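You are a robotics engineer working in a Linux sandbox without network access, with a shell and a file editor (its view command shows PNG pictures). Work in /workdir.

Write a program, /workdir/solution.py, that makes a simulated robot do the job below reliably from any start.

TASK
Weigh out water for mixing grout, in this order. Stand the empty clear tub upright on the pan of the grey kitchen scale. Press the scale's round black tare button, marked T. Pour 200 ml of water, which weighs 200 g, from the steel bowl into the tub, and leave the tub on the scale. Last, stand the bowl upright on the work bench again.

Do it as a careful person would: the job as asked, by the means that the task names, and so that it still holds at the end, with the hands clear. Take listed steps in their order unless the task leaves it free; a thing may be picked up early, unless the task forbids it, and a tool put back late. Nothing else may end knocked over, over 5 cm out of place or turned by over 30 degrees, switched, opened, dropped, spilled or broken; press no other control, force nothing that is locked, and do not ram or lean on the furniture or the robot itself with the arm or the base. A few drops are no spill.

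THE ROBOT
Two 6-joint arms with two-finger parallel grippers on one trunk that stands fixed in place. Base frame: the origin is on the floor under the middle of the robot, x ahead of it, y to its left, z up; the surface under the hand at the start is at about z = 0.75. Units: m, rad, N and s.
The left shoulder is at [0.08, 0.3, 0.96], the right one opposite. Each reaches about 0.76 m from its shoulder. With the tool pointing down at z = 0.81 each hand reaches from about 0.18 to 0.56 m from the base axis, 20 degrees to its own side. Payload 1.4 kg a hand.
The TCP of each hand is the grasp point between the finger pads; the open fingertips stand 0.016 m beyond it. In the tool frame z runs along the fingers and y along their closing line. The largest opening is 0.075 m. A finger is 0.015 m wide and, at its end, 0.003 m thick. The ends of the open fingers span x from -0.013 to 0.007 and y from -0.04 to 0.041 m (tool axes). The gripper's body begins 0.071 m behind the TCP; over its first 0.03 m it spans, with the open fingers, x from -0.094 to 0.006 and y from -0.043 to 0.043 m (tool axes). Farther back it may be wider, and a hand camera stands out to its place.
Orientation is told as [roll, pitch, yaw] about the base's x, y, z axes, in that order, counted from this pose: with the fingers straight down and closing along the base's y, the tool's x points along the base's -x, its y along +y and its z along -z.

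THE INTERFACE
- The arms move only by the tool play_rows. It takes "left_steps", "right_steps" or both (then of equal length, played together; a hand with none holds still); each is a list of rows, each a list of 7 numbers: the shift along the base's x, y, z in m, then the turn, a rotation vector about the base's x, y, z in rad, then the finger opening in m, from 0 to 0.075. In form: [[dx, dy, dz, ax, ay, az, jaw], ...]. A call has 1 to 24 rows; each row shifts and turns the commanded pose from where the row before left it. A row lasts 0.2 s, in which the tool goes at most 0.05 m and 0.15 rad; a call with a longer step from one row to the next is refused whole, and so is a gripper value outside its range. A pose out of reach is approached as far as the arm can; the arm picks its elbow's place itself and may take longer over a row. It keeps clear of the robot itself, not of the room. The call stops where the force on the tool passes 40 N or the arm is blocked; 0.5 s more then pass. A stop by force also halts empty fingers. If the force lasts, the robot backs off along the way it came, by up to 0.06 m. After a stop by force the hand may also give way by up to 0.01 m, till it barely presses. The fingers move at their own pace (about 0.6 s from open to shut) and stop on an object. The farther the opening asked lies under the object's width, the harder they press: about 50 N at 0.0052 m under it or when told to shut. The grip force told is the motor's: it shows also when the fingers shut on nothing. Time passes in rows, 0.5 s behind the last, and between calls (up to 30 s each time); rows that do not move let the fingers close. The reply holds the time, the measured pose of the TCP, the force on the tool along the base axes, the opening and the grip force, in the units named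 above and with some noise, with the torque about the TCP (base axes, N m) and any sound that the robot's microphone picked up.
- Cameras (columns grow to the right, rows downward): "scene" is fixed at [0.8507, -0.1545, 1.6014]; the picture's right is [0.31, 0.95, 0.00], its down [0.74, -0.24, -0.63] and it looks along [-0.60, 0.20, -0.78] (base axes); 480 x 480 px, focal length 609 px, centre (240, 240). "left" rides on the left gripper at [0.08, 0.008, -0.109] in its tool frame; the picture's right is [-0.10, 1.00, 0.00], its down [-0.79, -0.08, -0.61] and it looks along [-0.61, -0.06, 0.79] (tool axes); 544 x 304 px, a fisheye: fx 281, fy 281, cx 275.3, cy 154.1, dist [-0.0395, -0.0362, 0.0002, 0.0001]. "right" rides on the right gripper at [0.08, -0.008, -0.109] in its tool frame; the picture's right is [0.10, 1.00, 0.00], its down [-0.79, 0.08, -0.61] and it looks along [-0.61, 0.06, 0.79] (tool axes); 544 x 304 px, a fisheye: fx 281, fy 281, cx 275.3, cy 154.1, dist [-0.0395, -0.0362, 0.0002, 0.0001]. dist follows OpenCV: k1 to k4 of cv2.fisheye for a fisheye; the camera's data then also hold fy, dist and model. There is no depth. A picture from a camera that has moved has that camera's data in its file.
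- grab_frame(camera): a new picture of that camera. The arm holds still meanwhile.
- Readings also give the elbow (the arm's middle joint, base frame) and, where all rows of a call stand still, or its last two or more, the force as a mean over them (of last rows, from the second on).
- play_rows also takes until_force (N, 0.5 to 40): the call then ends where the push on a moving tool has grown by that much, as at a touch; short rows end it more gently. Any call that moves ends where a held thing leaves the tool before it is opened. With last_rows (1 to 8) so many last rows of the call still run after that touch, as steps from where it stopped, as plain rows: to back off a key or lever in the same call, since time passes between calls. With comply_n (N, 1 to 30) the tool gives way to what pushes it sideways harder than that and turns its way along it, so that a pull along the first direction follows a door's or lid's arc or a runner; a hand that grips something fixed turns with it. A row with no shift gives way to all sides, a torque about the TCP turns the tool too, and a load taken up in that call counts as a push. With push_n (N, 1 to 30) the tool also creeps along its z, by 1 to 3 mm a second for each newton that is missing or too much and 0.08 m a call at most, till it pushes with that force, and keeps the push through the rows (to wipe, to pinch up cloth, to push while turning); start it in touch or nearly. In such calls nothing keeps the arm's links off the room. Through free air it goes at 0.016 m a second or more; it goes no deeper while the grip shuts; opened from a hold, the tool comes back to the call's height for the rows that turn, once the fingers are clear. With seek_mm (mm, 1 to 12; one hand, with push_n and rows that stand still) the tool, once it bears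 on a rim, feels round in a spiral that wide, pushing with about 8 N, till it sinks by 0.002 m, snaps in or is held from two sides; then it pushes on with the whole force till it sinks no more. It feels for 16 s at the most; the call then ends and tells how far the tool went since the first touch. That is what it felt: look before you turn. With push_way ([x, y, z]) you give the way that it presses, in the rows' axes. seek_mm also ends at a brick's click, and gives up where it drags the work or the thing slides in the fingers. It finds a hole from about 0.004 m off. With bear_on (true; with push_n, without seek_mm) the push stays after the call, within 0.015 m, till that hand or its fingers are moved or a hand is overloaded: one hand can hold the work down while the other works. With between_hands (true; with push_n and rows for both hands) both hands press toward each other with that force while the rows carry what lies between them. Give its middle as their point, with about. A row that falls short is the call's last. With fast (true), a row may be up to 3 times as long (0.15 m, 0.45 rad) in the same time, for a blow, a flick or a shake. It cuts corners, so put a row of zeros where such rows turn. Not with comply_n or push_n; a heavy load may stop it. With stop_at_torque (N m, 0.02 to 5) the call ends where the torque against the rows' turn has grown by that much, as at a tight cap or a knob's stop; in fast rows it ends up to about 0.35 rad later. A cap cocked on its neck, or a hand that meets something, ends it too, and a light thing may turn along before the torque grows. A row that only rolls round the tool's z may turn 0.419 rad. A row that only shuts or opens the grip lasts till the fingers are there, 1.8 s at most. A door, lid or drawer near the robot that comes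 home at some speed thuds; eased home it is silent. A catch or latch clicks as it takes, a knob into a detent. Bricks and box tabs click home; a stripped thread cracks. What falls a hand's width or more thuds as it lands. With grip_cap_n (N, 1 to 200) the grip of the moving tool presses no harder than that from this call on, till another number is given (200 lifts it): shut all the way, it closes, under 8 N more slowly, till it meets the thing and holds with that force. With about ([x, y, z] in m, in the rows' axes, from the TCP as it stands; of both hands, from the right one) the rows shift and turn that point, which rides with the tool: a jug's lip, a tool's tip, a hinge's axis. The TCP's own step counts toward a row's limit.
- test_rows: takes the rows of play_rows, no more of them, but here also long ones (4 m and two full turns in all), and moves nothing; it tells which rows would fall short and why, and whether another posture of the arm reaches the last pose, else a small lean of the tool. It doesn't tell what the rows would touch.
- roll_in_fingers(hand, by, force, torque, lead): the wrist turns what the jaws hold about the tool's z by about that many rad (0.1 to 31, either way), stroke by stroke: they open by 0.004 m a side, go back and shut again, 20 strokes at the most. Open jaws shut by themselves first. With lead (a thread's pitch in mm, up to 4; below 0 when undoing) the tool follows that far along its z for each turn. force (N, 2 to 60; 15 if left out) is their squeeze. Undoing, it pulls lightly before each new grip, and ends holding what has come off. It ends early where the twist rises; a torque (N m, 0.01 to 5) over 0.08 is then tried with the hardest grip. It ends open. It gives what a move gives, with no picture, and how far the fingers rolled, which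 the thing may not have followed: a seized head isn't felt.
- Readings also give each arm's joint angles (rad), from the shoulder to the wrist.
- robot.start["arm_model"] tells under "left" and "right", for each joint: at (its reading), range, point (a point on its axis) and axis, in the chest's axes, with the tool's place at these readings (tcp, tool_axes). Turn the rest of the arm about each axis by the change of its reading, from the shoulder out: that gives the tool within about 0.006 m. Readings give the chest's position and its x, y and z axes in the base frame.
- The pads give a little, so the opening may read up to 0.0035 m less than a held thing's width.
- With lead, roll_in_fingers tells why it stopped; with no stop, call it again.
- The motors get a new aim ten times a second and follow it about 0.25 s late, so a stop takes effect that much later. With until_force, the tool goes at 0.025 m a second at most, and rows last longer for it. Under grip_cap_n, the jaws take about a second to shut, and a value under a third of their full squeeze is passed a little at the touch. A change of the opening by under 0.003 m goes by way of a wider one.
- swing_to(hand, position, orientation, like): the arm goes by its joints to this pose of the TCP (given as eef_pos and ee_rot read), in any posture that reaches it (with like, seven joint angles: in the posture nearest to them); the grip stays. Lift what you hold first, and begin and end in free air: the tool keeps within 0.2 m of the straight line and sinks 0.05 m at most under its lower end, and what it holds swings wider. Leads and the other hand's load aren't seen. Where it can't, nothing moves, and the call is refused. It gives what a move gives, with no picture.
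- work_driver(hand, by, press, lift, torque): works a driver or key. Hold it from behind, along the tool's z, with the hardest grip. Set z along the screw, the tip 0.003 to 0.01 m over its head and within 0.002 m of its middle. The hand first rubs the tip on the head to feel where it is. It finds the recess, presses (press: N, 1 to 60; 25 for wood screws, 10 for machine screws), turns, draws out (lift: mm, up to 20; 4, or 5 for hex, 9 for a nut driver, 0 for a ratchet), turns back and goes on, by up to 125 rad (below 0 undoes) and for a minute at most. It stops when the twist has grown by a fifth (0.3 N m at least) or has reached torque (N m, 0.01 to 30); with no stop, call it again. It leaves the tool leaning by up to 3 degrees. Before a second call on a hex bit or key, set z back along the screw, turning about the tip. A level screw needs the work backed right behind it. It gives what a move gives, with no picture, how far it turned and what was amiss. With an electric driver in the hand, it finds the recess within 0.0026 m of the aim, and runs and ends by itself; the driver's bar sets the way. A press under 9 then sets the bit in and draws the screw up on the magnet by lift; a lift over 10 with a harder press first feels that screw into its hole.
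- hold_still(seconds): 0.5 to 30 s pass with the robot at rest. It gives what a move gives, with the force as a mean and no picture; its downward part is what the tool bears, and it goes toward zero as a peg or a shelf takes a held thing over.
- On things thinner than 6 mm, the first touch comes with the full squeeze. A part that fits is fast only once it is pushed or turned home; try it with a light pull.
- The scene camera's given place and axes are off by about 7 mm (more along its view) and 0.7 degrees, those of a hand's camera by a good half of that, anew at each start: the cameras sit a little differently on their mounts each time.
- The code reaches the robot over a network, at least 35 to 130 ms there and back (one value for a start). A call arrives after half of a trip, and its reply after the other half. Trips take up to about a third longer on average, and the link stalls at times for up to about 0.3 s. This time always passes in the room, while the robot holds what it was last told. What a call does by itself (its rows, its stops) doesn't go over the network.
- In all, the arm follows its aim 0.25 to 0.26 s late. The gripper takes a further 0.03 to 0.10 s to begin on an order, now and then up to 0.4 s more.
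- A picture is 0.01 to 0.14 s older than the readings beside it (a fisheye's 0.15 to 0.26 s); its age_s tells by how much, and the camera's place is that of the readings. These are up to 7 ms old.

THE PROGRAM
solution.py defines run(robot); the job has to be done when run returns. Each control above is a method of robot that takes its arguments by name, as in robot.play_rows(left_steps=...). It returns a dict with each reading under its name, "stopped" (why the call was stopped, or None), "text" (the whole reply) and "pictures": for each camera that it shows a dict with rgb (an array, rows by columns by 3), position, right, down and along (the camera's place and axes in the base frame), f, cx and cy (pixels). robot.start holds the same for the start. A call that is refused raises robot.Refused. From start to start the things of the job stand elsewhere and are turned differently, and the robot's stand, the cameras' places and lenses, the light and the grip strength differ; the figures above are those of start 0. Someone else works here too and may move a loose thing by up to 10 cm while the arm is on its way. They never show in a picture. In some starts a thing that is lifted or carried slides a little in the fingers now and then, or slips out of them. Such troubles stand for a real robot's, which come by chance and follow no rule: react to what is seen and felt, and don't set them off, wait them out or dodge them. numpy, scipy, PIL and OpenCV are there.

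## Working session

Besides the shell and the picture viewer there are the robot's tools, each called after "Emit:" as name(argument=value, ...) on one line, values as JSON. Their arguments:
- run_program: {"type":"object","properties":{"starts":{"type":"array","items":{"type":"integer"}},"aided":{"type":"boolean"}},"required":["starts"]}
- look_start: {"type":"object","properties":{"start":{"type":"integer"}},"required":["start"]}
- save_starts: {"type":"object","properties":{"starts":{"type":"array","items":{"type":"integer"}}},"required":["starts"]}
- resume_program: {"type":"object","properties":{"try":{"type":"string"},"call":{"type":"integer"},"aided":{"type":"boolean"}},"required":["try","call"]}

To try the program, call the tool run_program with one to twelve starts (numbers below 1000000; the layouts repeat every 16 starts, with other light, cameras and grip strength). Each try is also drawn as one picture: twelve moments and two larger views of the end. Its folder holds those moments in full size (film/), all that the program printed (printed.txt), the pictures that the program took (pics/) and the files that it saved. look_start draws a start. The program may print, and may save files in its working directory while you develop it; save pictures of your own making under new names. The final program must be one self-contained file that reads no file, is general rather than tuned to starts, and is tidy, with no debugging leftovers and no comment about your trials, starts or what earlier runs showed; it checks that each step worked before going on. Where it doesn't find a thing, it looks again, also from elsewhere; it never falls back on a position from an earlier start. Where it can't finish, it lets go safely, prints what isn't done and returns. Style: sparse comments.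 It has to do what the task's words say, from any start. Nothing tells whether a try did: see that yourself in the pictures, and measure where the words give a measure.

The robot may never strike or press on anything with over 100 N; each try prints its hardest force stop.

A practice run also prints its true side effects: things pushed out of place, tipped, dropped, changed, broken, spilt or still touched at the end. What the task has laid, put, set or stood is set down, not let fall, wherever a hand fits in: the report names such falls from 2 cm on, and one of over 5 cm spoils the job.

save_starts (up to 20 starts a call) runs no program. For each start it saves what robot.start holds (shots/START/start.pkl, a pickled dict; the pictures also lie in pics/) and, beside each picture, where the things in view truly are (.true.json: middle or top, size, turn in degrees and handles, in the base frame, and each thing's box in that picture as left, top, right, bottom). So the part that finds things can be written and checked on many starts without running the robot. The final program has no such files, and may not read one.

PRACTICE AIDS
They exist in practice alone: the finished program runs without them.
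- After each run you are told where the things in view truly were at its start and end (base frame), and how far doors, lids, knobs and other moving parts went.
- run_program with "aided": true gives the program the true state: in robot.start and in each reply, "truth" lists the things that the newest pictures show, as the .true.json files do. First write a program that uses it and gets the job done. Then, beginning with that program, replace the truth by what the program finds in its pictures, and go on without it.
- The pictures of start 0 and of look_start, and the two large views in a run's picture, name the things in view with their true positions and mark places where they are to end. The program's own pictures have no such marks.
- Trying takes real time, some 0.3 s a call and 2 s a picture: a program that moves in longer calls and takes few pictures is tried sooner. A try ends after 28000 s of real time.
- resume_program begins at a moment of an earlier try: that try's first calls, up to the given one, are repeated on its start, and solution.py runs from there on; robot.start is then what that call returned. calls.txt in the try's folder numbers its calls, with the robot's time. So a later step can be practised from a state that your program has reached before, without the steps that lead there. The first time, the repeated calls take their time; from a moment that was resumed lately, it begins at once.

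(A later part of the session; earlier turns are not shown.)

```bash
cd /workdir/dev; cat > lib.py <<'E'
import numpy as np, pickle, cv2
from scipy.spatial.transform import Rotation as Rot
R0=np.diag([-1.,1,-1])
def ori(r,p,y): return Rot.from_euler('xyz',[r,p,y]).as_matrix()@R0
class Rig:
    def __init__(s,robot):
        s.robot=robot; s.last=robot.start; s.jaw={'left':0.075,'right':0.075}; s.log=[]; s.truth={}
        s.note(robot.start)
    def note(s,r):
        for t in r.get('truth',[]) or []: s.truth[t['name']]=t
    def pose(s,h): return np.array(s.last[h+'_eef_pos']), ori(*s.last[h+'_ee_rot'])
    def play(s,**k):
        s.last=s.robot.play_rows(**k); s.note(s.last); return s.last
    def move(s,v=0.03,w=0.12,jaw=None,kw={},**goals):
        d={}
        for h,(p,R) in goals.items():
            p0,R_=s.pose(h)
            d[h]=(np.array(p)-p0, Rot.from_matrix(R@R_.T).as_rotvec())
            if jaw is not None: s.jaw[h]=jaw
        n=int(max(1,max(np.ceil(max(np.linalg.norm(a)/v,np.linalg.norm(b)/w)) for a,b in d.values())))
        left=n
        while left>0:
            k=min(24,left); left-=k
            r=s.play(**{h+'_steps':[[*map(float,a/n),*map(float,b/n),s.jaw[h]]]*k for h,(a,b) in d.items()},**kw)
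            if r['stopped']: print('stopped',r['stopped']); break
        return r
    def snap(s,cam,tag=''):
        r=s.robot.grab_frame(camera=cam); s.note(r)
        p=r['pictures'][cam]
        s.log.append(dict(cam=cam,tag=tag,pic=p,truth=dict(s.truth),read={k:v for k,v in s.last.items() if k not in('pictures','truth','text','arm_model')}))
        return p
    def save(s): pickle.dump(s.log,open('log.pkl','wb'))
def project(p,X):
    X=np.asarray(X,float)-p['position']
    x,y,z=X@p['right'],X@p['down'],X@p['along']
    if 'dist' in p:
        r=np.hypot(x,y)+1e-12; th=np.arctan2(r,z); k=p['dist']; t2=th*th
        d=th*(1+t2*(k[0]+t2*(k[1]+t2*(k[2]+t2*k[3]))))/r
        return np.stack([p['cx']+p['f']*x*d,p['cy']+p['fy']*y*d],-1)
    return np.stack([p['cx']+p['f']*x/z,p['cy']+p['f']*y/z],-1)
def rays(p,uv):
    uv=np.asarray(uv,float)
    x=(uv[...,0]-p['cx'])/p['f']; y=(uv[...,1]-p['cy'])/p.get('fy',p['f'])
    if 'dist' in p:
        k=p['dist']; rd=np.hypot(x,y)+1e-12; th=rd.copy()
        for _ in range(12):
            t2=th*th; th=np.minimum(rd/(1+t2*(k[0]+t2*(k[1]+t2*(k[2]+t2*k[3])))),1.35)
        x,y,z=x/rd*np.sin(th),y/rd*np.sin(th),np.cos(th)
    else: z=np.ones_like(x)
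    d=x[...,None]*p['right']+y[...,None]*p['down']+z[...,None]*p['along']
    return d/np.linalg.norm(d,axis=-1,keepdims=True)
def on_plane(p,uv,z):
    d=rays(p,uv); return p['position']+d*((z-p['position'][2])/d[...,2])[...,None]
def sheet(ims,cols,path,scale=1.0):
    h=max(i.shape[0] for i in ims); w=max(i.shape[1] for i in ims)
    rows=-(-len(ims)//cols); o=np.zeros((rows*h,cols*w,3),np.uint8)
    for k,i in enumerate(ims):
        if i.ndim==2: i=np.dstack([i]*3)
        o[k//cols*h:k//cols*h+i.shape[0],k%cols*w:k%cols*w+i.shape[1]]=i
    if scale!=1: o=cv2.resize(o,None,fx=scale,fy=scale,interpolation=cv2.INTER_CUBIC if scale>1 else cv2.INTER_AREA)
    cv2.imwrite(path,o[...,::-1])
E
cd ..; cat > solution.py <<'E'
import sys; sys.path.insert(0,'/workdir/dev')
from lib import *
def run(robot):
    g=Rig(robot)
    r=robot.grab_frame(camera='scene'); print({k:v for k,v in r.items() if k not in('pictures','truth')})
    T=np.array(g.truth['reject tub']['centre']); B=np.array(g.truth['water bowl']['centre']); S=np.array(g.truth['kitchen scale']['centre'])
    D=ori(0,0,0)
    g.move(left=([0.35,0.3,1.0],D),right=([0.35,-0.3,1.0],D))
    g.snap('left');g.snap('right')
    g.move(left=([T[0]+0.03,T[1],0.98],D),right=([B[0]+0.03,B[1],0.98],D))
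    g.snap('left');g.snap('right')
    g.move(left=([T[0]-0.1,T[1],0.98],D),right=([B[0]-0.1,B[1],0.98],D))
    g.snap('left');g.snap('right')
    g.move(left=([0.3,0.45,0.98],ori(0,0,0)),right=([0.3,-0.45,0.98],D))
    g.snap('left');g.snap('right');g.snap('scene')
    g.move(left=([T[0],T[1]+0.1,0.95],ori(0,0,-1.2)),right=([B[0],B[1]-0.05,0.95],ori(0,0,1.2)))
    g.snap('left');g.snap('right')
    g.move(left=([0.3,0.45,0.98],ori(0,0,0)),right=([S[0]-0.06,S[1],0.95],D))
    g.snap('right')
    g.move(right=([S[0]-0.09,S[1],0.82],D))
    g.snap('right')
    g.move(right=([S[0]-0.02,S[1],0.84],ori(0,0,0)),jaw=0.0)
    g.snap('right')
    g.move(right=([S[0]-0.02,S[1]+0.0,0.80],ori(0,0,0)),jaw=0.075)
    g.snap('right')
    g.move(right=([S[0]-0.02,S[1]+0.0,0.98],ori(0,0,0)),jaw=0.075)
    print(robot.test_rows(right_steps=[[0.3,0,0,0,0,0,0.075]]))
    r=robot.hold_still(seconds=0.5); print(r['text'])
    g.save()
E
```

```text
(no output)
```

Emit:
run_program(starts=[3], aided=true)

```text
start 3: the program ran to its end; ended at 20 s after 28 calls; force stops 0; side effects: none; picture: runs/003_start3/film.png
truly, at the start (base frame, m): reject tub middle [0.337, 0.205, 0.808], turned 121.0 degrees; kitchen scale pan top [0.438, -0.02, 0.768], turned -90.0 degrees; kitchen scale tare button middle [0.334, -0.075, 0.769], slid to -0.0 (shut 0.0, open 0.002); water bowl middle [0.357, -0.229, 0.795], turned 171.0 degrees; work bench top [0.598, 0.187, 0.75], turned -90.0 degrees; sponge middle [0.565, -0.375, 0.766]; mosaic sample board middle [0.595, -0.205, 0.756], turned -90.0 degrees; marble chip middle [0.515, -0.1, 0.752], turned 120.0 degrees; red cover mould middle [0.668, 0.285, 0.754], turned -90.0 degrees; kitchen scale middle [0.42, -0.02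, 0.759], turned -90.0 degrees; marble chip middle [0.725, -0.235, 0.752], turned -20.0 degrees; marble tile middle [0.637, 0.539, 0.756], turned 97.0 degrees; marble tile middle [0.631, 0.59, 0.756], turned 7.0 degrees; marble tile middle [0.688, 0.545, 0.756], turned 97.0 degrees; marble tile middle [0.625, 0.641, 0.756], turned -83.0 degrees; marble tile middle [0.681, 0.596, 0.756], turned 97.0 degrees
truly, at the end (base frame, m): reject tub middle [0.337, 0.205, 0.808], turned 121.0 degrees; kitchen scale pan top [0.438, -0.02, 0.768], turned -90.0 degrees; kitchen scale tare button middle [0.334, -0.075, 0.769], slid to -0.0 (shut 0.0, open 0.002); water bowl middle [0.357, -0.229, 0.795], turned 171.0 degrees; work bench top [0.598, 0.187, 0.75], turned -90.0 degrees; kitchen scale middle [0.42, -0.02, 0.759], turned -90.0 degrees; mosaic sample board middle [0.595, -0.205, 0.756], turned -90.0 degrees; marble tile middle [0.637, 0.539, 0.756], turned 97.0 degrees; marble tile middle [0.631, 0.59, 0.756], turned 7.0 degrees; sponge middle [0.565, -0.375, 0.766]; marble chip middle [0.725, -0.235, 0.752], turned -20.0 degrees; marble tile middle [0.79, 0.015, 0.753], turned -78.0 degrees; marble tile middle [0.785, 0.075, 0.753], turned -83.0 degrees; marble tile middle [0.625, 0.641, 0.756], turned -83.0 degrees; red cover mould middle [0.668, 0.285, 0.754], turned -90.0 degrees
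truly, parts that move: kitchen scale tare button slides from 0 (shut) to 2 (open) mm: -0 at the start, -0 to -0 on the way, -0 at the end
69], 'handles': [[0.334, -0.075, 0.771]], 'moves': 'slides', 'axis': [0.0, 0.0, -1.0], 'now': -0.0, 'shut_open': [0.0, 0.002]}, {'name': 'water bowl', 'centre': [0.357, -0.229, 0.795], 'size': [0.19, 0.187, 0.09], 'yaw': 171.0, 'tilt': 0, 'foot_top_z': [0.75, 0.84]}, {'name': 'work bench', 'top': [0.598, 0.187, 0.75], 'size': [1.23, 0.705], 'yaw': -90.0}, {'name': 'kitchen scale', 'centre': [0.42, -0.02, 0.759], 'size': [0.17, 0.22, 0.018], 'yaw': -90.0, 'tilt': 0, 'foot_top_z': [0.75, 0.768]}, {'name': 'mosaic sample board', 'centre': [0.595, -0.205, 0.756], 'size': [0.16, 0.16, 0.012], 'yaw': -90.0, 'tilt': 0, 'foot_top_z': [0.75, 0.762]}, {'name': 'marble tile', 'centre': [0.637, 0.539, 0.756], 'size': [0.048, 0.048, 0.006], 'yaw': 97.0, 'tilt': 0, 'foot_top_z': [0.753, 0.759]}, {'name': 'marble tile', 'centre': [0.631, 0.59, 0.756], 'size': [0.048, 0.048, 0.006], 'yaw': 7.0, 'tilt': 0, 'foot_top_z': [0.753, 0.759]}, {'name': 'sponge', 'centre': [0.565, -0.375, 0.766], 'corners': [[0.61, -0.405, 0.779], [0.61, -0.345, 0.753], [0.52, -0.345, 0.753], [0.52, -0.405, 0.753]], 'top_z': 0.782}, {'name': 'marble chip', 'centre': [0.725, -0.235, 0.752], 'size': [0.02, 0.01, 0.005], 'yaw': -20.0, 'tilt': 0, 'foot_top_z': [0.75, 0.755]}, {'name': 'marble tile', 'centre': [0.785, 0.075, 0.753], 'size': [0.048, 0.048, 0.006], 'yaw': -83.0, 'tilt': 0, 'foot_top_z': [0.75, 0.756]}, {'name': 'marble tile', 'centre': [0.625, 0.641, 0.756], 'size': [0.048, 0.048, 0.006], 'yaw': -83.0, 'tilt': 0, 'foot_top_z': [0.753, 0.759]}, {'name': 'red cover mould', 'centre': [0.668, 0.285, 0.754], 'size': [0.336, 0.336, 0.008], 'yaw': -90.0, 'tilt': 0, 'foot_top_z':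 [0.75, 0.758]}], 'pictures': {}}
t: 20.2
left_eef_pos: [0.3006, 0.4502, 0.979]
left_ee_rot: [0.002, -0.002, -0.012]
left_contact_force: [-2.1, -1.0, -1.1]
left_mean force: [-2.22, -1.42, -1.3]
left_moment: [0.01, -0.03, -0.03]
left_finger_gap: 0.0749
left_gripper_force: 0.1
left_joint angles: [-0.483, 0.187, 0.0, 1.625, 1.328, 1.573, -0.496]
left_elbow: [0.1213, 0.3315, 1.2182]
right_eef_pos: [0.3989, -0.023, 0.9315]
right_ee_rot: [-0.009, 0.007, -0.002]
right_contact_force: [-1.3, -1.2, 0.1]
right_mean force: [-1.01, -0.27, -1.07]
right_moment: [0.03, -0.05, 0.0]
right_finger_gap: 0.0746
right_gripper_force: 0.1
right_joint angles: [0.627, 0.906, 0.0, 0.712, 1.536, 1.573, 0.628]
right_elbow: [0.2438, -0.1664, 1.1217]
chest position: [-0.0, 0.0001, 0.9601]
chest axes: [[1.0, 0.0, 0.0], [0.0, 1.0, 0.0], [0.0, 0.0, 1.0]]
```

```bash
cd /workdir; grep -o "'text': '[^']*'" runs/003_start3/printed.txt | head; grep -o "'text': \"[^\"]*\"" runs/003_start3/printed.txt | head -3 | cut -c1-700; cat > dev/v1.py <<'E'
import sys; sys.path.insert(0,'/workdir/dev')
from lib import *
L=pickle.load(open(sys.argv[1]+'/log.pkl','rb'))
sel=[int(a) for a in sys.argv[2].split(',')] if len(sys.argv)>2 else range(len(L))
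sheet([L[i]['pic']['rgb'] for i in sel],int(sys.argv[3]) if len(sys.argv)>3 else 2,'/workdir/pics/v.png',float(sys.argv[4]) if len(sys.argv)>4 else 1)
E
python3 dev/v1.py runs/003_start3 0,2,4,9,3,5,10,11,12,14
```

```text
'text': 'taken'
'text': 'right hand would fall short: row 1 (row 1: joint 4 at its end (1 is at the shoulder); short by 0.297 m and 0.0 rad; no clear posture reaches the last pose from here)'
```

View /workdir/pics/v.png

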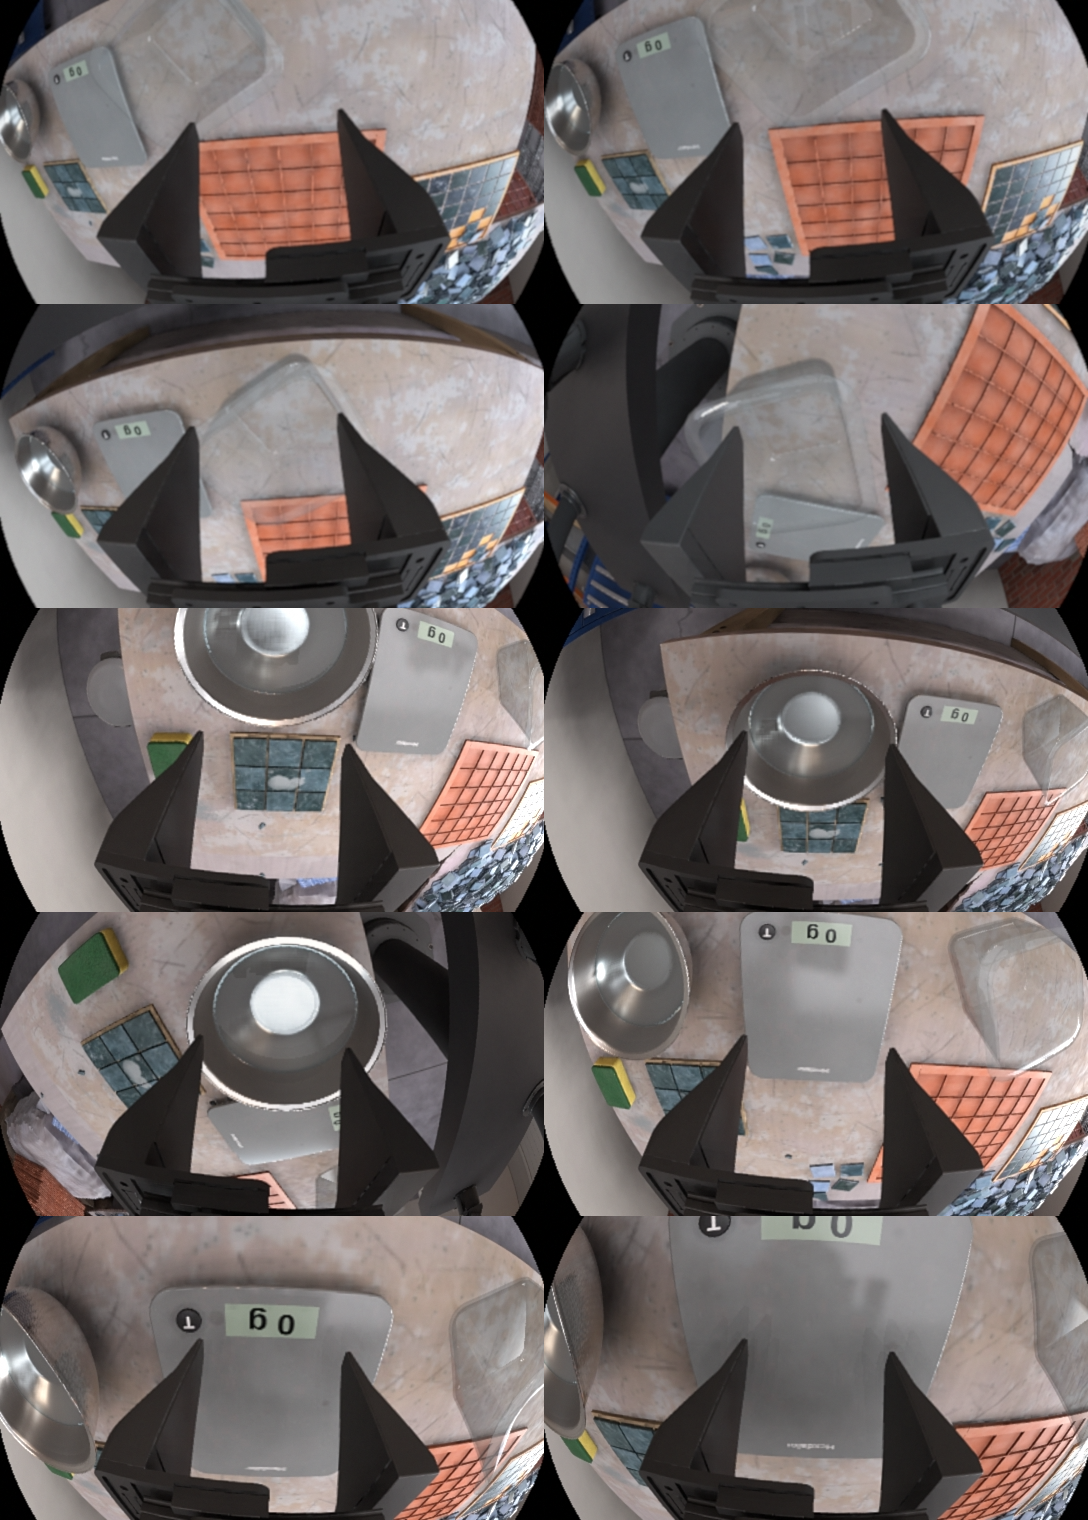

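```bash
cd /workdir; cat > dev/v2.py <<'E'
import sys,json; sys.path.insert(0,'/workdir/dev')
from lib import *
ims=[]
for s in [0,3,5,8,9,10,11,13,15]:
    d=pickle.load(open(f'shots/{s}/start.pkl','rb')); T={t['name']:t for t in json.load(open(f'shots/{s}/pics/000_scene.true.json'))['things']}
    p=d['pictures']['scene']; t=T['reject tub']
    c=project(p,t['centre']); dist=np.linalg.norm(np.array(t['centre'])-p['position']); k=420/(0.26*p['f']/dist)
    A=np.array([[k,0,210-k*c[0]],[0,k,210-k*c[1]]])
    im=cv2.warpAffine(p['rgb'],A,(420,420),flags=cv2.INTER_CUBIC).astype(float)
    im=np.clip((im-im.mean())*1.6+128,0,255).astype(np.uint8)
    a=np.radians(t['yaw']); Rz=np.array([[np.cos(a),-np.sin(a),0],[np.sin(a),np.cos(a),0],[0,0,1]])
    for z in (0.058,-0.058):
        for sx,sy in ((1,1),(1,-1),(-1,-1),(-1,1)):
            uv=project(p,t['centre']+Rz@np.array([sx*0.088,sy*0.081,z])); uv=A@np.r_[uv,1]
            cv2.circle(im,tuple(map(int,uv)),2,(255,0,0) if z>0 else (0,0,255),-1)
    uv=A@np.r_[project(p,t['centre']+Rz@np.array([0.088,0,0.058])),1]; cv2.circle(im,tuple(map(int,uv)),2,(0,255,0),-1)
    ims.append(im)
sheet(ims,3,'pics/v.png')
E
python3 dev/v2.py
```

```text
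(no output)
```

View /workdir/pics/v.png

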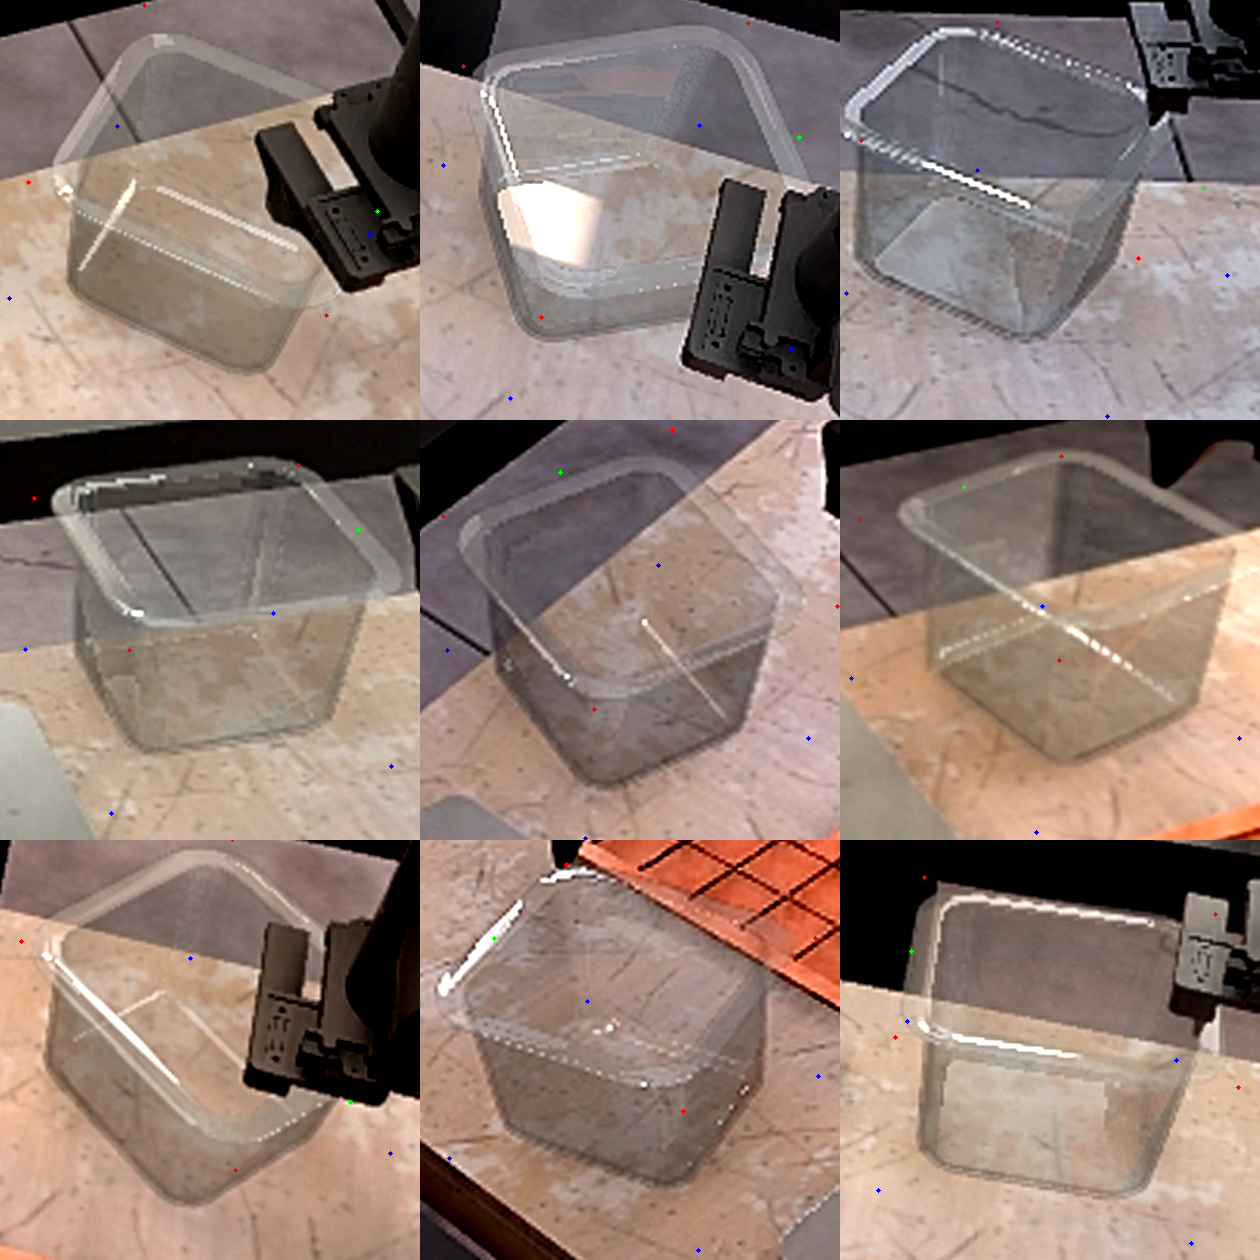

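```bash
cd /workdir; cat > dev/v3.py <<'E'
import sys,json; sys.path.insert(0,'/workdir/dev')
from lib import *
def rect(p,c,z,half=0.14,res=0.0007):
    g=np.arange(-half,half,res); X,Y=np.meshgrid(-g,-g,indexing='ij')
    uv=project(p,np.stack([c[0]+X,c[1]+Y,z+0*X],-1)).astype(np.float32)
    im=cv2.remap(p['rgb'],uv[...,0],uv[...,1],cv2.INTER_CUBIC)
    px=lambda x,y:(int(round((half-y)/res)),int(round((half-x)/res)))
    cv2.rectangle(im,px(0.11,0.085),px(-0.11,-0.085),(255,0,0),1); cv2.circle(im,px(-0.086,-0.055),2,(0,255,0),-1)
    return im
L=pickle.load(open('runs/003_start3/log.pkl','rb'))
ims=[rect(L[i]['pic'],[0.42,-0.02],0.768) for i in (0,2,3,5,8,11,12,14,1)]
sheet(ims,3,'pics/v.png')
E
python3 dev/v3.py
```

```text
(no output)
```

View /workdir/pics/v.png

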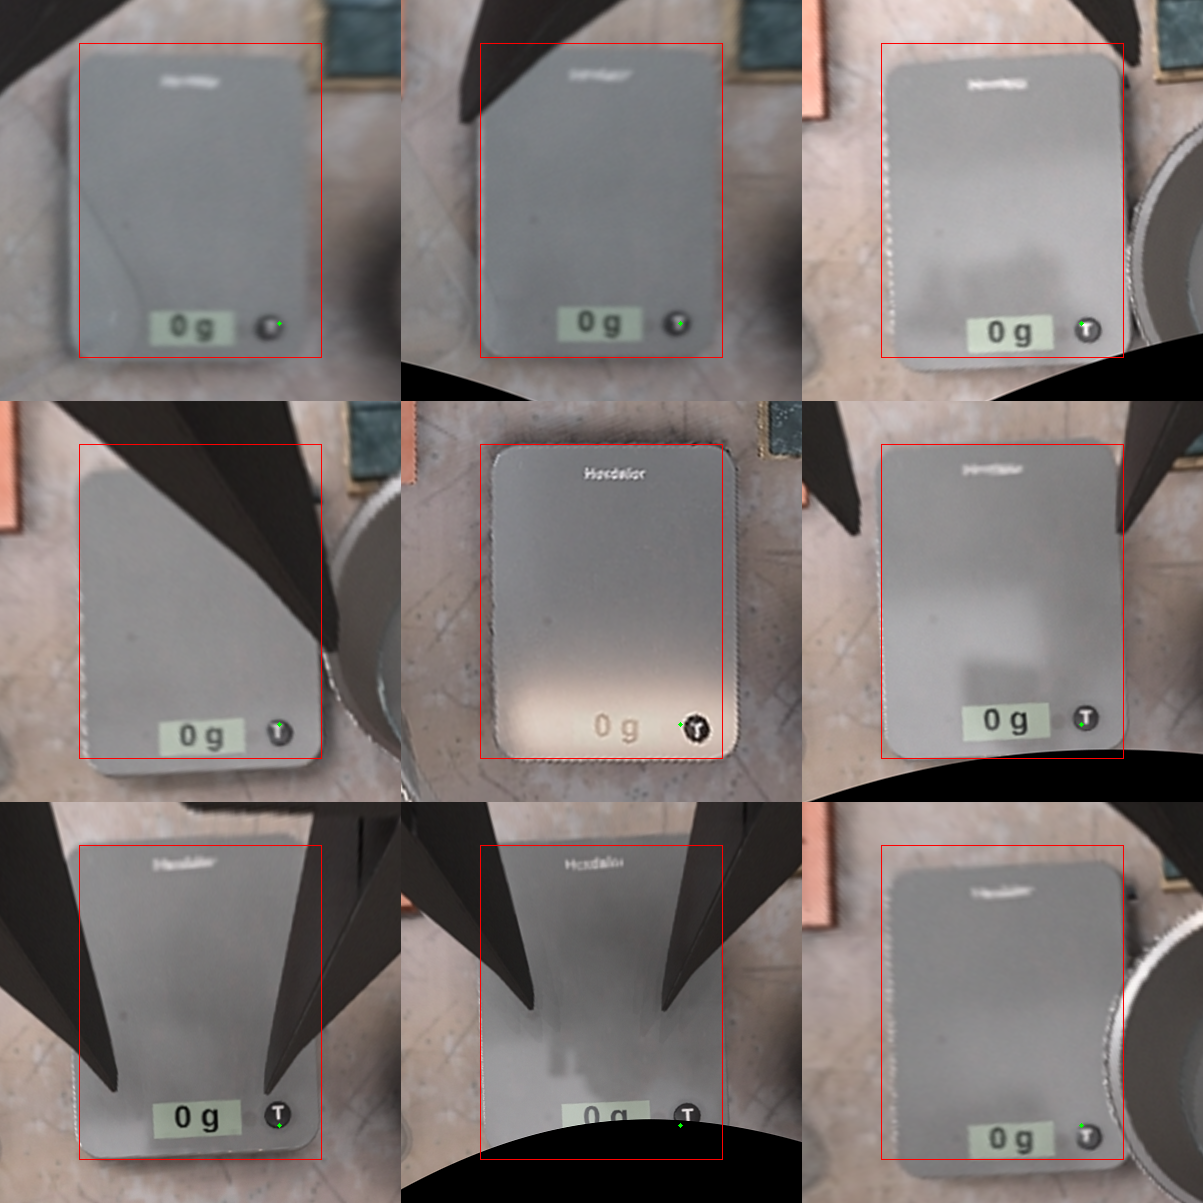

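```bash
cd /workdir; cat > dev/v4.py <<'E'
import sys,json; sys.path.insert(0,'/workdir/dev')
from lib import *
L=pickle.load(open('runs/003_start3/log.pkl','rb'))
B=np.array([0.357,-0.229])
def view(p,target,fov=0.15,n=560):
    a=target-p['position']; d=np.linalg.norm(a); a/=d
    r=np.cross(a,[0,0,1]); r/=np.linalg.norm(r); dn=np.cross(a,r)
    g=np.linspace(-fov,fov,n); U,V=np.meshgrid(g,g)
    uv=project(p,target+U[...,None]*r+V[...,None]*dn).astype(np.float32)
    im=cv2.remap(p['rgb'],uv[...,0],uv[...,1],cv2.INTER_CUBIC)
    def pr(X):
        X=X-p['position']; return (np.stack([X@r,X@dn],-1)/(X@a)[:,None]*d+fov)/(2*fov)*(n-1)
    return im,pr
ims=[]
t=np.linspace(0,2*np.pi,60)
for i in (10,11,12,8):
    im,pr=view(L[i]['pic'],np.r_[B,0.8])
    for r,z in ((0.095,0.84),(0.04,0.752),(0.072,0.795)):
        for u in pr(np.stack([B[0]+r*np.cos(t),B[1]+r*np.sin(t),z+0*t],-1)): cv2.circle(im,tuple(map(int,u)),1,(255,0,0),-1)
    ims.append(im)
sheet(ims,2,'pics/v.png')
E
python3 dev/v4.py
```

```text
(no output)
```

View /workdir/pics/v.png

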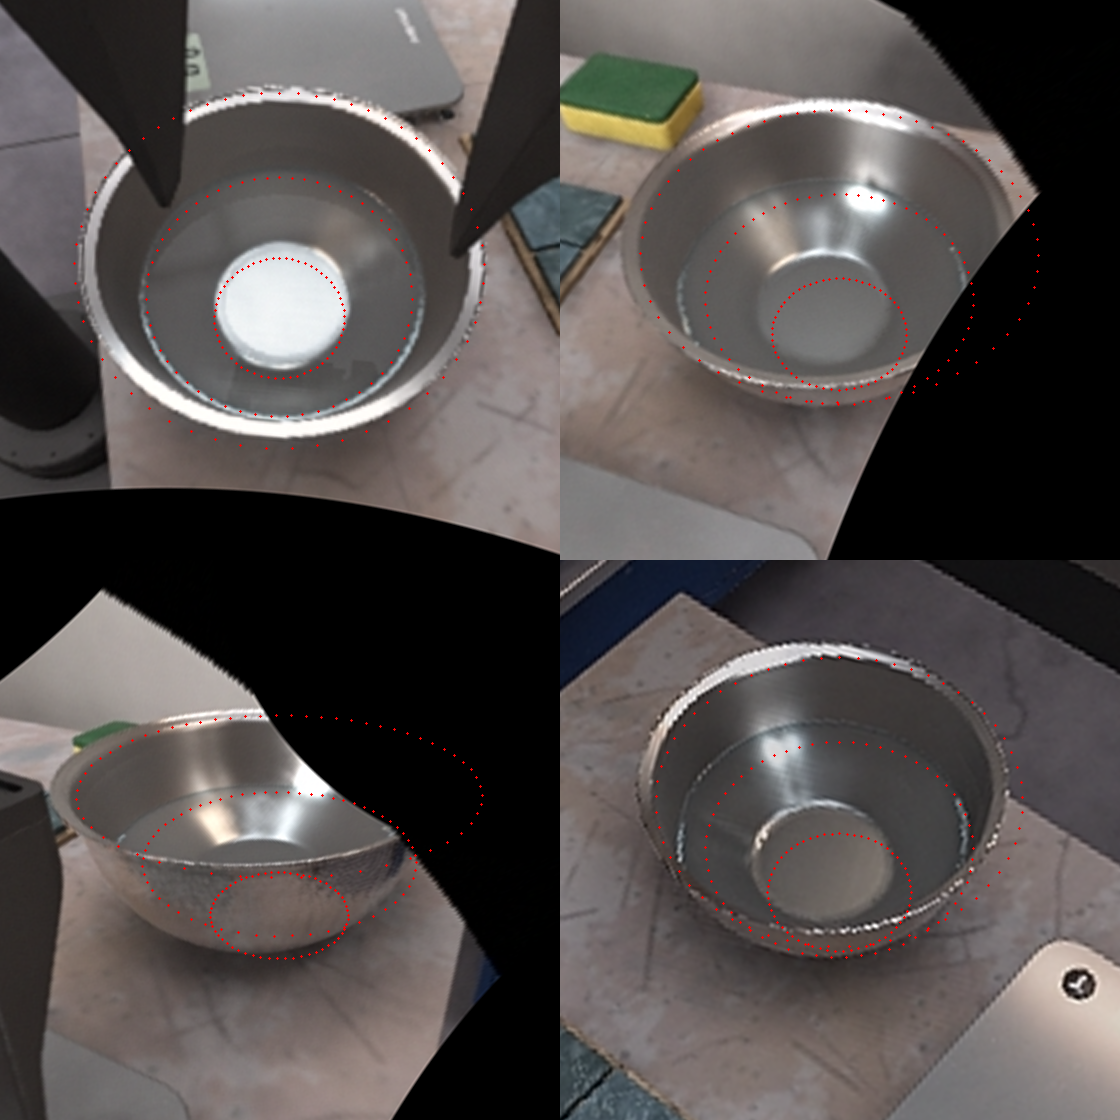

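```bash
cd /workdir; cat >> dev/lib.py <<'E'
def Rz(a): return Rot.from_rotvec([0,0,a]).as_matrix()
def Rx(a): return Rot.from_rotvec([a,0,0]).as_matrix()
def Ry(a): return Rot.from_rotvec([0,a,0]).as_matrix()
def show(g,h,tag,*names):
    r=g.last
    print(tag,'t',r['t'],r[h+'_eef_pos'],r[h+'_ee_rot'],'F',r[h+'_contact_force'],'M',r[h+'_moment'],'gap',r[h+'_finger_gap'],r[h+'_gripper_force'],r['stopped'] or '', *[ {k:v for k,v in g.truth[n].items() if k not in('name','size','handles','moves','axis','shut_open')} for n in names], [l for l in r['text'].split('\n') if 'sound' in l.lower() or 'heard' in l.lower()] or '')
E
cat > solution.py <<'E'
import sys; sys.path.insert(0,'/workdir/dev')
from lib import *
def run(robot):
    g=Rig(robot)
    tub=g.truth['reject tub']; T=np.array(tub['centre']); S=np.array(g.truth['kitchen scale']['centre'])
    D=ori(0,0,0)
    yaw=np.radians(tub['yaw'])
    k=int(round((np.pi/2-yaw)/(np.pi/2))); a=yaw+k*np.pi/2; half=0.088 if k%2==0 else 0.081
    n=np.array([np.cos(a),np.sin(a),0]); R=Rz(a-np.pi/2)@Ry(-0.3)@R0
    G=T+n*(half-0.008); G[2]=0.866-0.018
    g.move(left=([0.36,0.3,0.96],D),right=([0.33,-0.35,0.98],D))
    g.move(left=(G+[0,0,0.07],R)); g.move(left=(G+[0,0,0.07],R)); g.snap('left'); g.snap('scene')
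    g.move(left=(G,R),v=0.015); show(g,'left','down','reject tub'); g.snap('left')
    g.jaw['left']=0
    g.play(left_steps=[[0,0,0,0,0,0,0]],grip_cap_n=25); g.snap('left'); g.snap('scene');show(g,'left','shut','reject tub')
    g.move(left=(G+[0,0,0.06],R),v=0.015); g.snap('left'); g.snap('scene');show(g,'left','up','reject tub')
    R2=Ry(-0.3)@R0; G2=S+[0.02,half-0.008,0]; G2[2]=G[2]+0.018
    g.move(left=(G2+[0,0,0.04],R2),v=0.02); g.move(left=(G2+[0,0,0.04],R2),v=0.02); g.snap('left'); g.snap('scene');show(g,'left','over','reject tub')
    g.move(right=([S[0]-0.12,S[1]-0.08,0.85],ori(0,0,0.0))); g.snap('right')
    for i in range(6):
        g.play(left_steps=[[0,0,-0.004,0,0,0,0]]*2); g.snap('right'); show(g,'left','lower','reject tub')
    g.jaw['left']=0.05
    g.play(left_steps=[[0,0,0,0,0,0,0.05]]); g.snap('left'); g.snap('scene');show(g,'left','open','reject tub')
    g.move(left=(G2+[0,0,0.07],R2),v=0.02); g.snap('left'); g.snap('right'); g.snap('scene');show(g,'left','clear','reject tub')
    g.save()
E
```

```text
(no output)
```

Emit:
run_program(starts=[3], aided=true)

```text
start 3: the program ran to its end; ended at 29 s after 38 calls; force stops 0; side effects: scale was pushed out of place; picture: runs/004_start3/film.png
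truly, at the start (base frame, m): reject tub middle [0.337, 0.205, 0.808], turned 121.0 degrees; kitchen scale pan top [0.438, -0.02, 0.768], turned -90.0 degrees; kitchen scale tare button middle [0.334, -0.075, 0.769], slid to -0.0 (shut 0.0, open 0.002); water bowl middle [0.357, -0.229, 0.795], turned 171.0 degrees; work bench top [0.598, 0.187, 0.75], turned -90.0 degrees; sponge middle [0.565, -0.375, 0.766]; mosaic sample board middle [0.595, -0.205, 0.756], turned -90.0 degrees; marble chip middle [0.515, -0.1, 0.752], turned 120.0 degrees; red cover mould middle [0.668, 0.285, 0.754], turned -90.0 degrees; kitchen scale middle [0.42, -0.02, 0.759], turned -90.0 degrees; marble chip middle [0.725, -0.235, 0.752], turned -20.0 degrees; marble tile middle [0.637, 0.539, 0.756], turned 97.0 degrees; marble tile middle [0.631, 0.59, 0.756], turned 7.0 degrees; marble tile middle [0.688, 0.545, 0.756], turned 97.0 degrees; marble tile middle [0.625, 0.641, 0.756], turned -83.0 degrees; marble tile middle [0.681, 0.596, 0.756], turned 97.0 degrees
truly, at the end (base frame, m): reject tub middle [0.463, 0.008, 0.808], turned 103.0 degrees; kitchen scale pan top [0.438, -0.161, 0.768], turned -106.0 degrees; kitchen scale tare button middle [0.323, -0.186, 0.769], slid to -0.0 (shut 0.0, open 0.002); water bowl middle [0.34, -0.281, 0.795], turned -175.0 degrees; work bench top [0.598, 0.187, 0.75], turned -90.0 degrees; kitchen scale middle [0.421, -0.156, 0.759], turned -106.0 degrees; mosaic sample board middle [0.613, -0.235, 0.756], turned -81.0 degrees; red cover mould middle [0.668, 0.285, 0.754], turned -90.0 degrees; sponge middle [0.565, -0.375, 0.766]; marble tile middle [0.785, 0.075, 0.753], turned -83.0 degrees; marble tile middle [0.79, 0.015, 0.753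], turned -78.0 degrees; marble chip middle [0.725, -0.235, 0.752], turned -20.0 degrees
truly, parts that move: kitchen scale tare button slides from 0 (shut) to 2 (open) mm: -0 at the start, -0 to -0 on the way, -0 at the end
down t 5.9 [0.2974, 0.273, 0.8481] [-0.004, -0.312, 0.544] F [0.2, 0.0, 1.8] M [0.05, 0.05, -0.04] gap 0.0749 0.1  {'centre': [0.337, 0.205, 0.808], 'yaw': 121.0, 'tilt': 0, 'foot_top_z': [0.75, 0.866]} 
shut t 9.8 [0.2983, 0.2723, 0.8468] [-0.019, -0.309, 0.553] F [-0.6, 0.0, 2.0] M [-0.27, -0.17, 0.06] gap 0.0165 21.4  {'centre': [0.338, 0.205, 0.808], 'yaw': 120.0, 'tilt': 0, 'foot_top_z': [0.75, 0.867]} 
up t 11.5 [0.2829, 0.2777, 0.8971] [0.047, -0.262, 0.522] F [0.0, 1.0, -6.3] M [0.07, 0.03, 0.03] gap 0.0157 20.9  {'centre': [0.32, 0.222, 0.842], 'yaw': 120.0, 'tilt': 12, 'foot_top_z': [0.762, 0.921]} 
over t 16.3 [0.4453, 0.0684, 0.9075] [0.042, -0.325, -0.005] F [-1.5, 8.8, 8.9] M [0.63, 0.55, -0.31] gap 0.0152 22.5  {'centre': [0.459, 0.031, 0.838], 'yaw': 94.0, 'tilt': 29, 'foot_top_z': [0.734, 0.943]} 
lower t 20.1 [0.4456, 0.0685, 0.9067] [0.042, -0.325, -0.005] F [1.9, 6.8, 14.0] M [0.52, 0.7, -0.31] gap 0.0152 22.9  {'centre': [0.459, 0.031, 0.838], 'yaw': 94.0, 'tilt': 29, 'foot_top_z': [0.734, 0.942]} 
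lower t 21.2 [0.4493, 0.0704, 0.9045] [0.036, -0.342, 0.0] F [-1.2, 10.4, 12.2] M [0.52, 0.73, -0.41] gap 0.0152 22.5  {'centre': [0.461, 0.032, 0.837], 'yaw': 93.0, 'tilt': 28, 'foot_top_z': [0.735, 0.939]} 
lower t 22.2 [0.4558, 0.072, 0.901] [0.039, -0.372, 0.003] F [0.6, 8.4, 15.1] M [0.45, 0.77, -0.37] gap 0.0155 23.3  {'centre': [0.464, 0.032, 0.835], 'yaw': 92.0, 'tilt': 27, 'foot_top_z': [0.737, 0.934]} 
lower t 23.3 [0.4632, 0.0729, 0.8969] [0.033, -0.401, 0.009] F [0.1, 11.0, 13.8] M [0.45, 0.7, -0.42] gap 0.0155 23.0  {'centre': [0.468, 0.032, 0.833], 'yaw': 91.0, 'tilt': 25, 'foot_top_z': [0.739, 0.927]} 
lower t 24.4 [0.4746, 0.0591, 0.887] [-0.028, -0.44, 0.04] F [1.9, 7.5, 9.0] M [0.36, 0.29, -0.21] gap 0.0149 23.4  {'centre': [0.477, 0.003, 0.828], 'yaw': 90.0, 'tilt': 19, 'foot_top_z': [0.743, 0.913]} 
lower t 25.4 [0.4804, 0.0358, 0.8768] [-0.125, -0.457, 0.087] F [0.5, 6.4, 7.0] M [0.13, 0.04, -0.18] gap 0.0149 22.9  {'centre': [0.48, -0.017, 0.824], 'yaw': 90.0, 'tilt': 15, 'foot_top_z': [0.745, 0.903]} 
open t 26.5 [0.4785, 0.0234, 0.8746] [-0.171, -0.454, 0.104] F [0.1, 5.9, 4.4] M [0.18, 0.07, -0.01] gap 0.0507 2.1  {'centre': [0.48, -0.015, 0.821], 'yaw': 90.0, 'tilt': 13, 'foot_top_z': [0.745, 0.898]} 
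clear t 28.2 [0.4262, 0.0421, 0.9102] [-0.045, -0.227, 0.009] F [-2.7, 0.8, -2.7] M [0.05, -0.07, 0.05] gap 0.0502 0.0  {'centre': [0.463, 0.008, 0.808], 'yaw': 103.0, 'tilt': 0, 'foot_top_z': [0.75, 0.866]}
```

```bash
cd /workdir; python3 dev/v1.py runs/004_start3 0,2,3,5 2; cp pics/v.png pics/v1.png;  python3 dev/v1.py runs/004_start3 4,6,8 3
```

```text
(no output)
```

View /workdir/pics/v1.png

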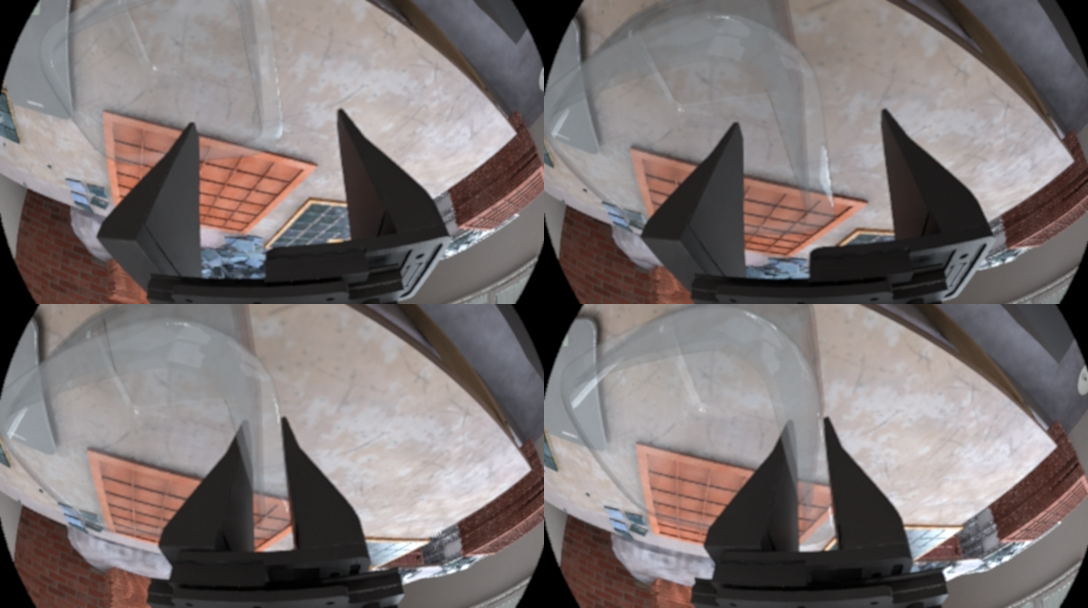

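View /workdir/pics/v.png

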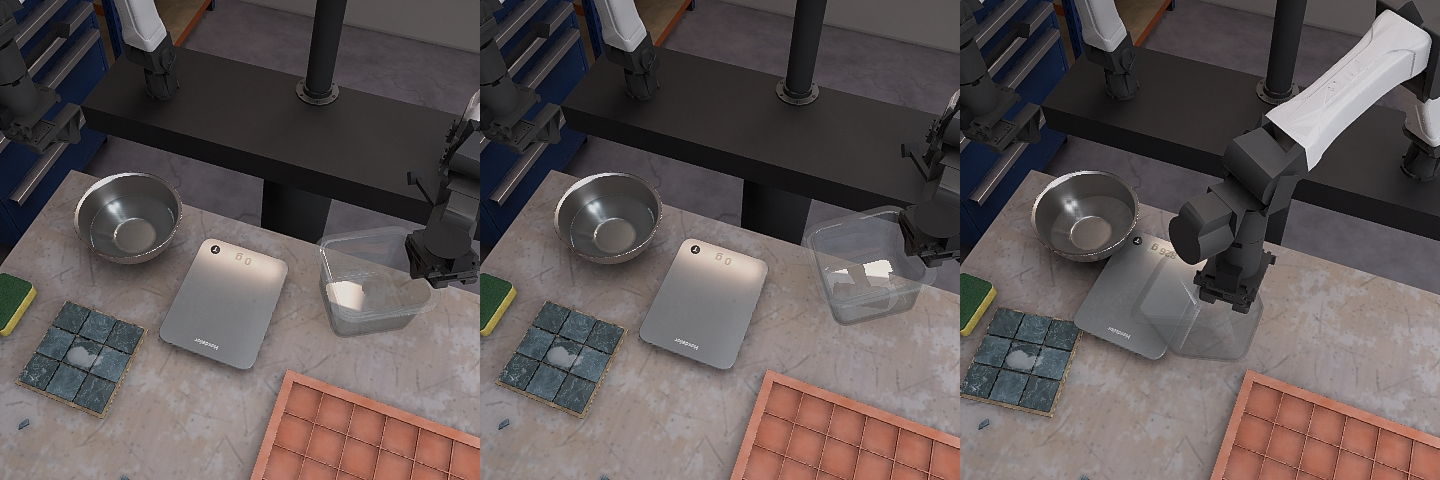

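```bash
cd /workdir; cat > solution.py <<'E'
import sys; sys.path.insert(0,'/workdir/dev')
from lib import *
def run(robot):
    g=Rig(robot)
    cmd={h:list(g.pose(h)) for h in ('left','right')}
    def go(h,p,R,tag='',v=0.03,**kw):
        a=np.array(p)-cmd[h][0]; b=Rot.from_matrix(R@cmd[h][1].T).as_rotvec()
        n=int(max(1,np.ceil(max(np.linalg.norm(a)/v,np.linalg.norm(b)/0.12))))
        r=g.play(**{h+'_steps':[[*map(float,a/n),*map(float,b/n),g.jaw[h]]]*n},**kw)
        cmd[h]=[np.array(p),R]
        pm,Rm=g.pose(h)
        print(tag,r['t'],np.round(p,3),'err mm',np.round((pm-p)*1000,1),'mrad',np.round(Rot.from_matrix(Rm@R.T).as_rotvec()*1000),'F',r[h+'_contact_force'],r['stopped'] or '',r['text'].split('\n')[0] if not r['text'].startswith('t:') else '')
        return r
    D=ori(0,0,0); h='left'
    go(h,[0.4,0.3,0.96],D)
    for p in ([0.3,0.3,0.96],[0.4,0.3,0.96],[0.4,0.4,0.96],[0.4,0.3,0.96],[0.4,0.3,0.92],[0.4,0.3,0.96]): go(h,p,D)
    for e in ((0.2,0,0),(0,0,0),(0,-0.3,0),(0,0,0),(0,0,0.4),(0,0,0)): go(h,[0.4,0.3,0.96],ori(*e))
    go(h,[0.4,0.3,1.08],D,'out of reach')
    go(h,[0.4,0.3,0.96],D,'back')
    go(h,[0.4,0.45,0.96],D); go(h,[0.36,0.45,0.80],D)
    r=go(h,[0.36,0.45,0.74],D,'touch',v=0.005,until_force=4); print(r['text'])
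    cmd[h]=list(g.pose(h)); p=cmd[h][0]
    go(h,p,cmd[h][1],'zero')
    go(h,p+[0,0,0.05],cmd[h][1],'up')
    go(h,p+[0,0,0.1],cmd[h][1],'up')
    g.jaw[h]=0
    go(h,[0.36,0.45,0.80],D)
    for z in np.arange(0.78,0.735,-0.005): go(h,[0.36,0.45,z],D,'press')
    go(h,[0.36,0.45,0.80],D)
    go(h,[0.36,0.45,0.9],D)
E
```

```text
(no output)
```

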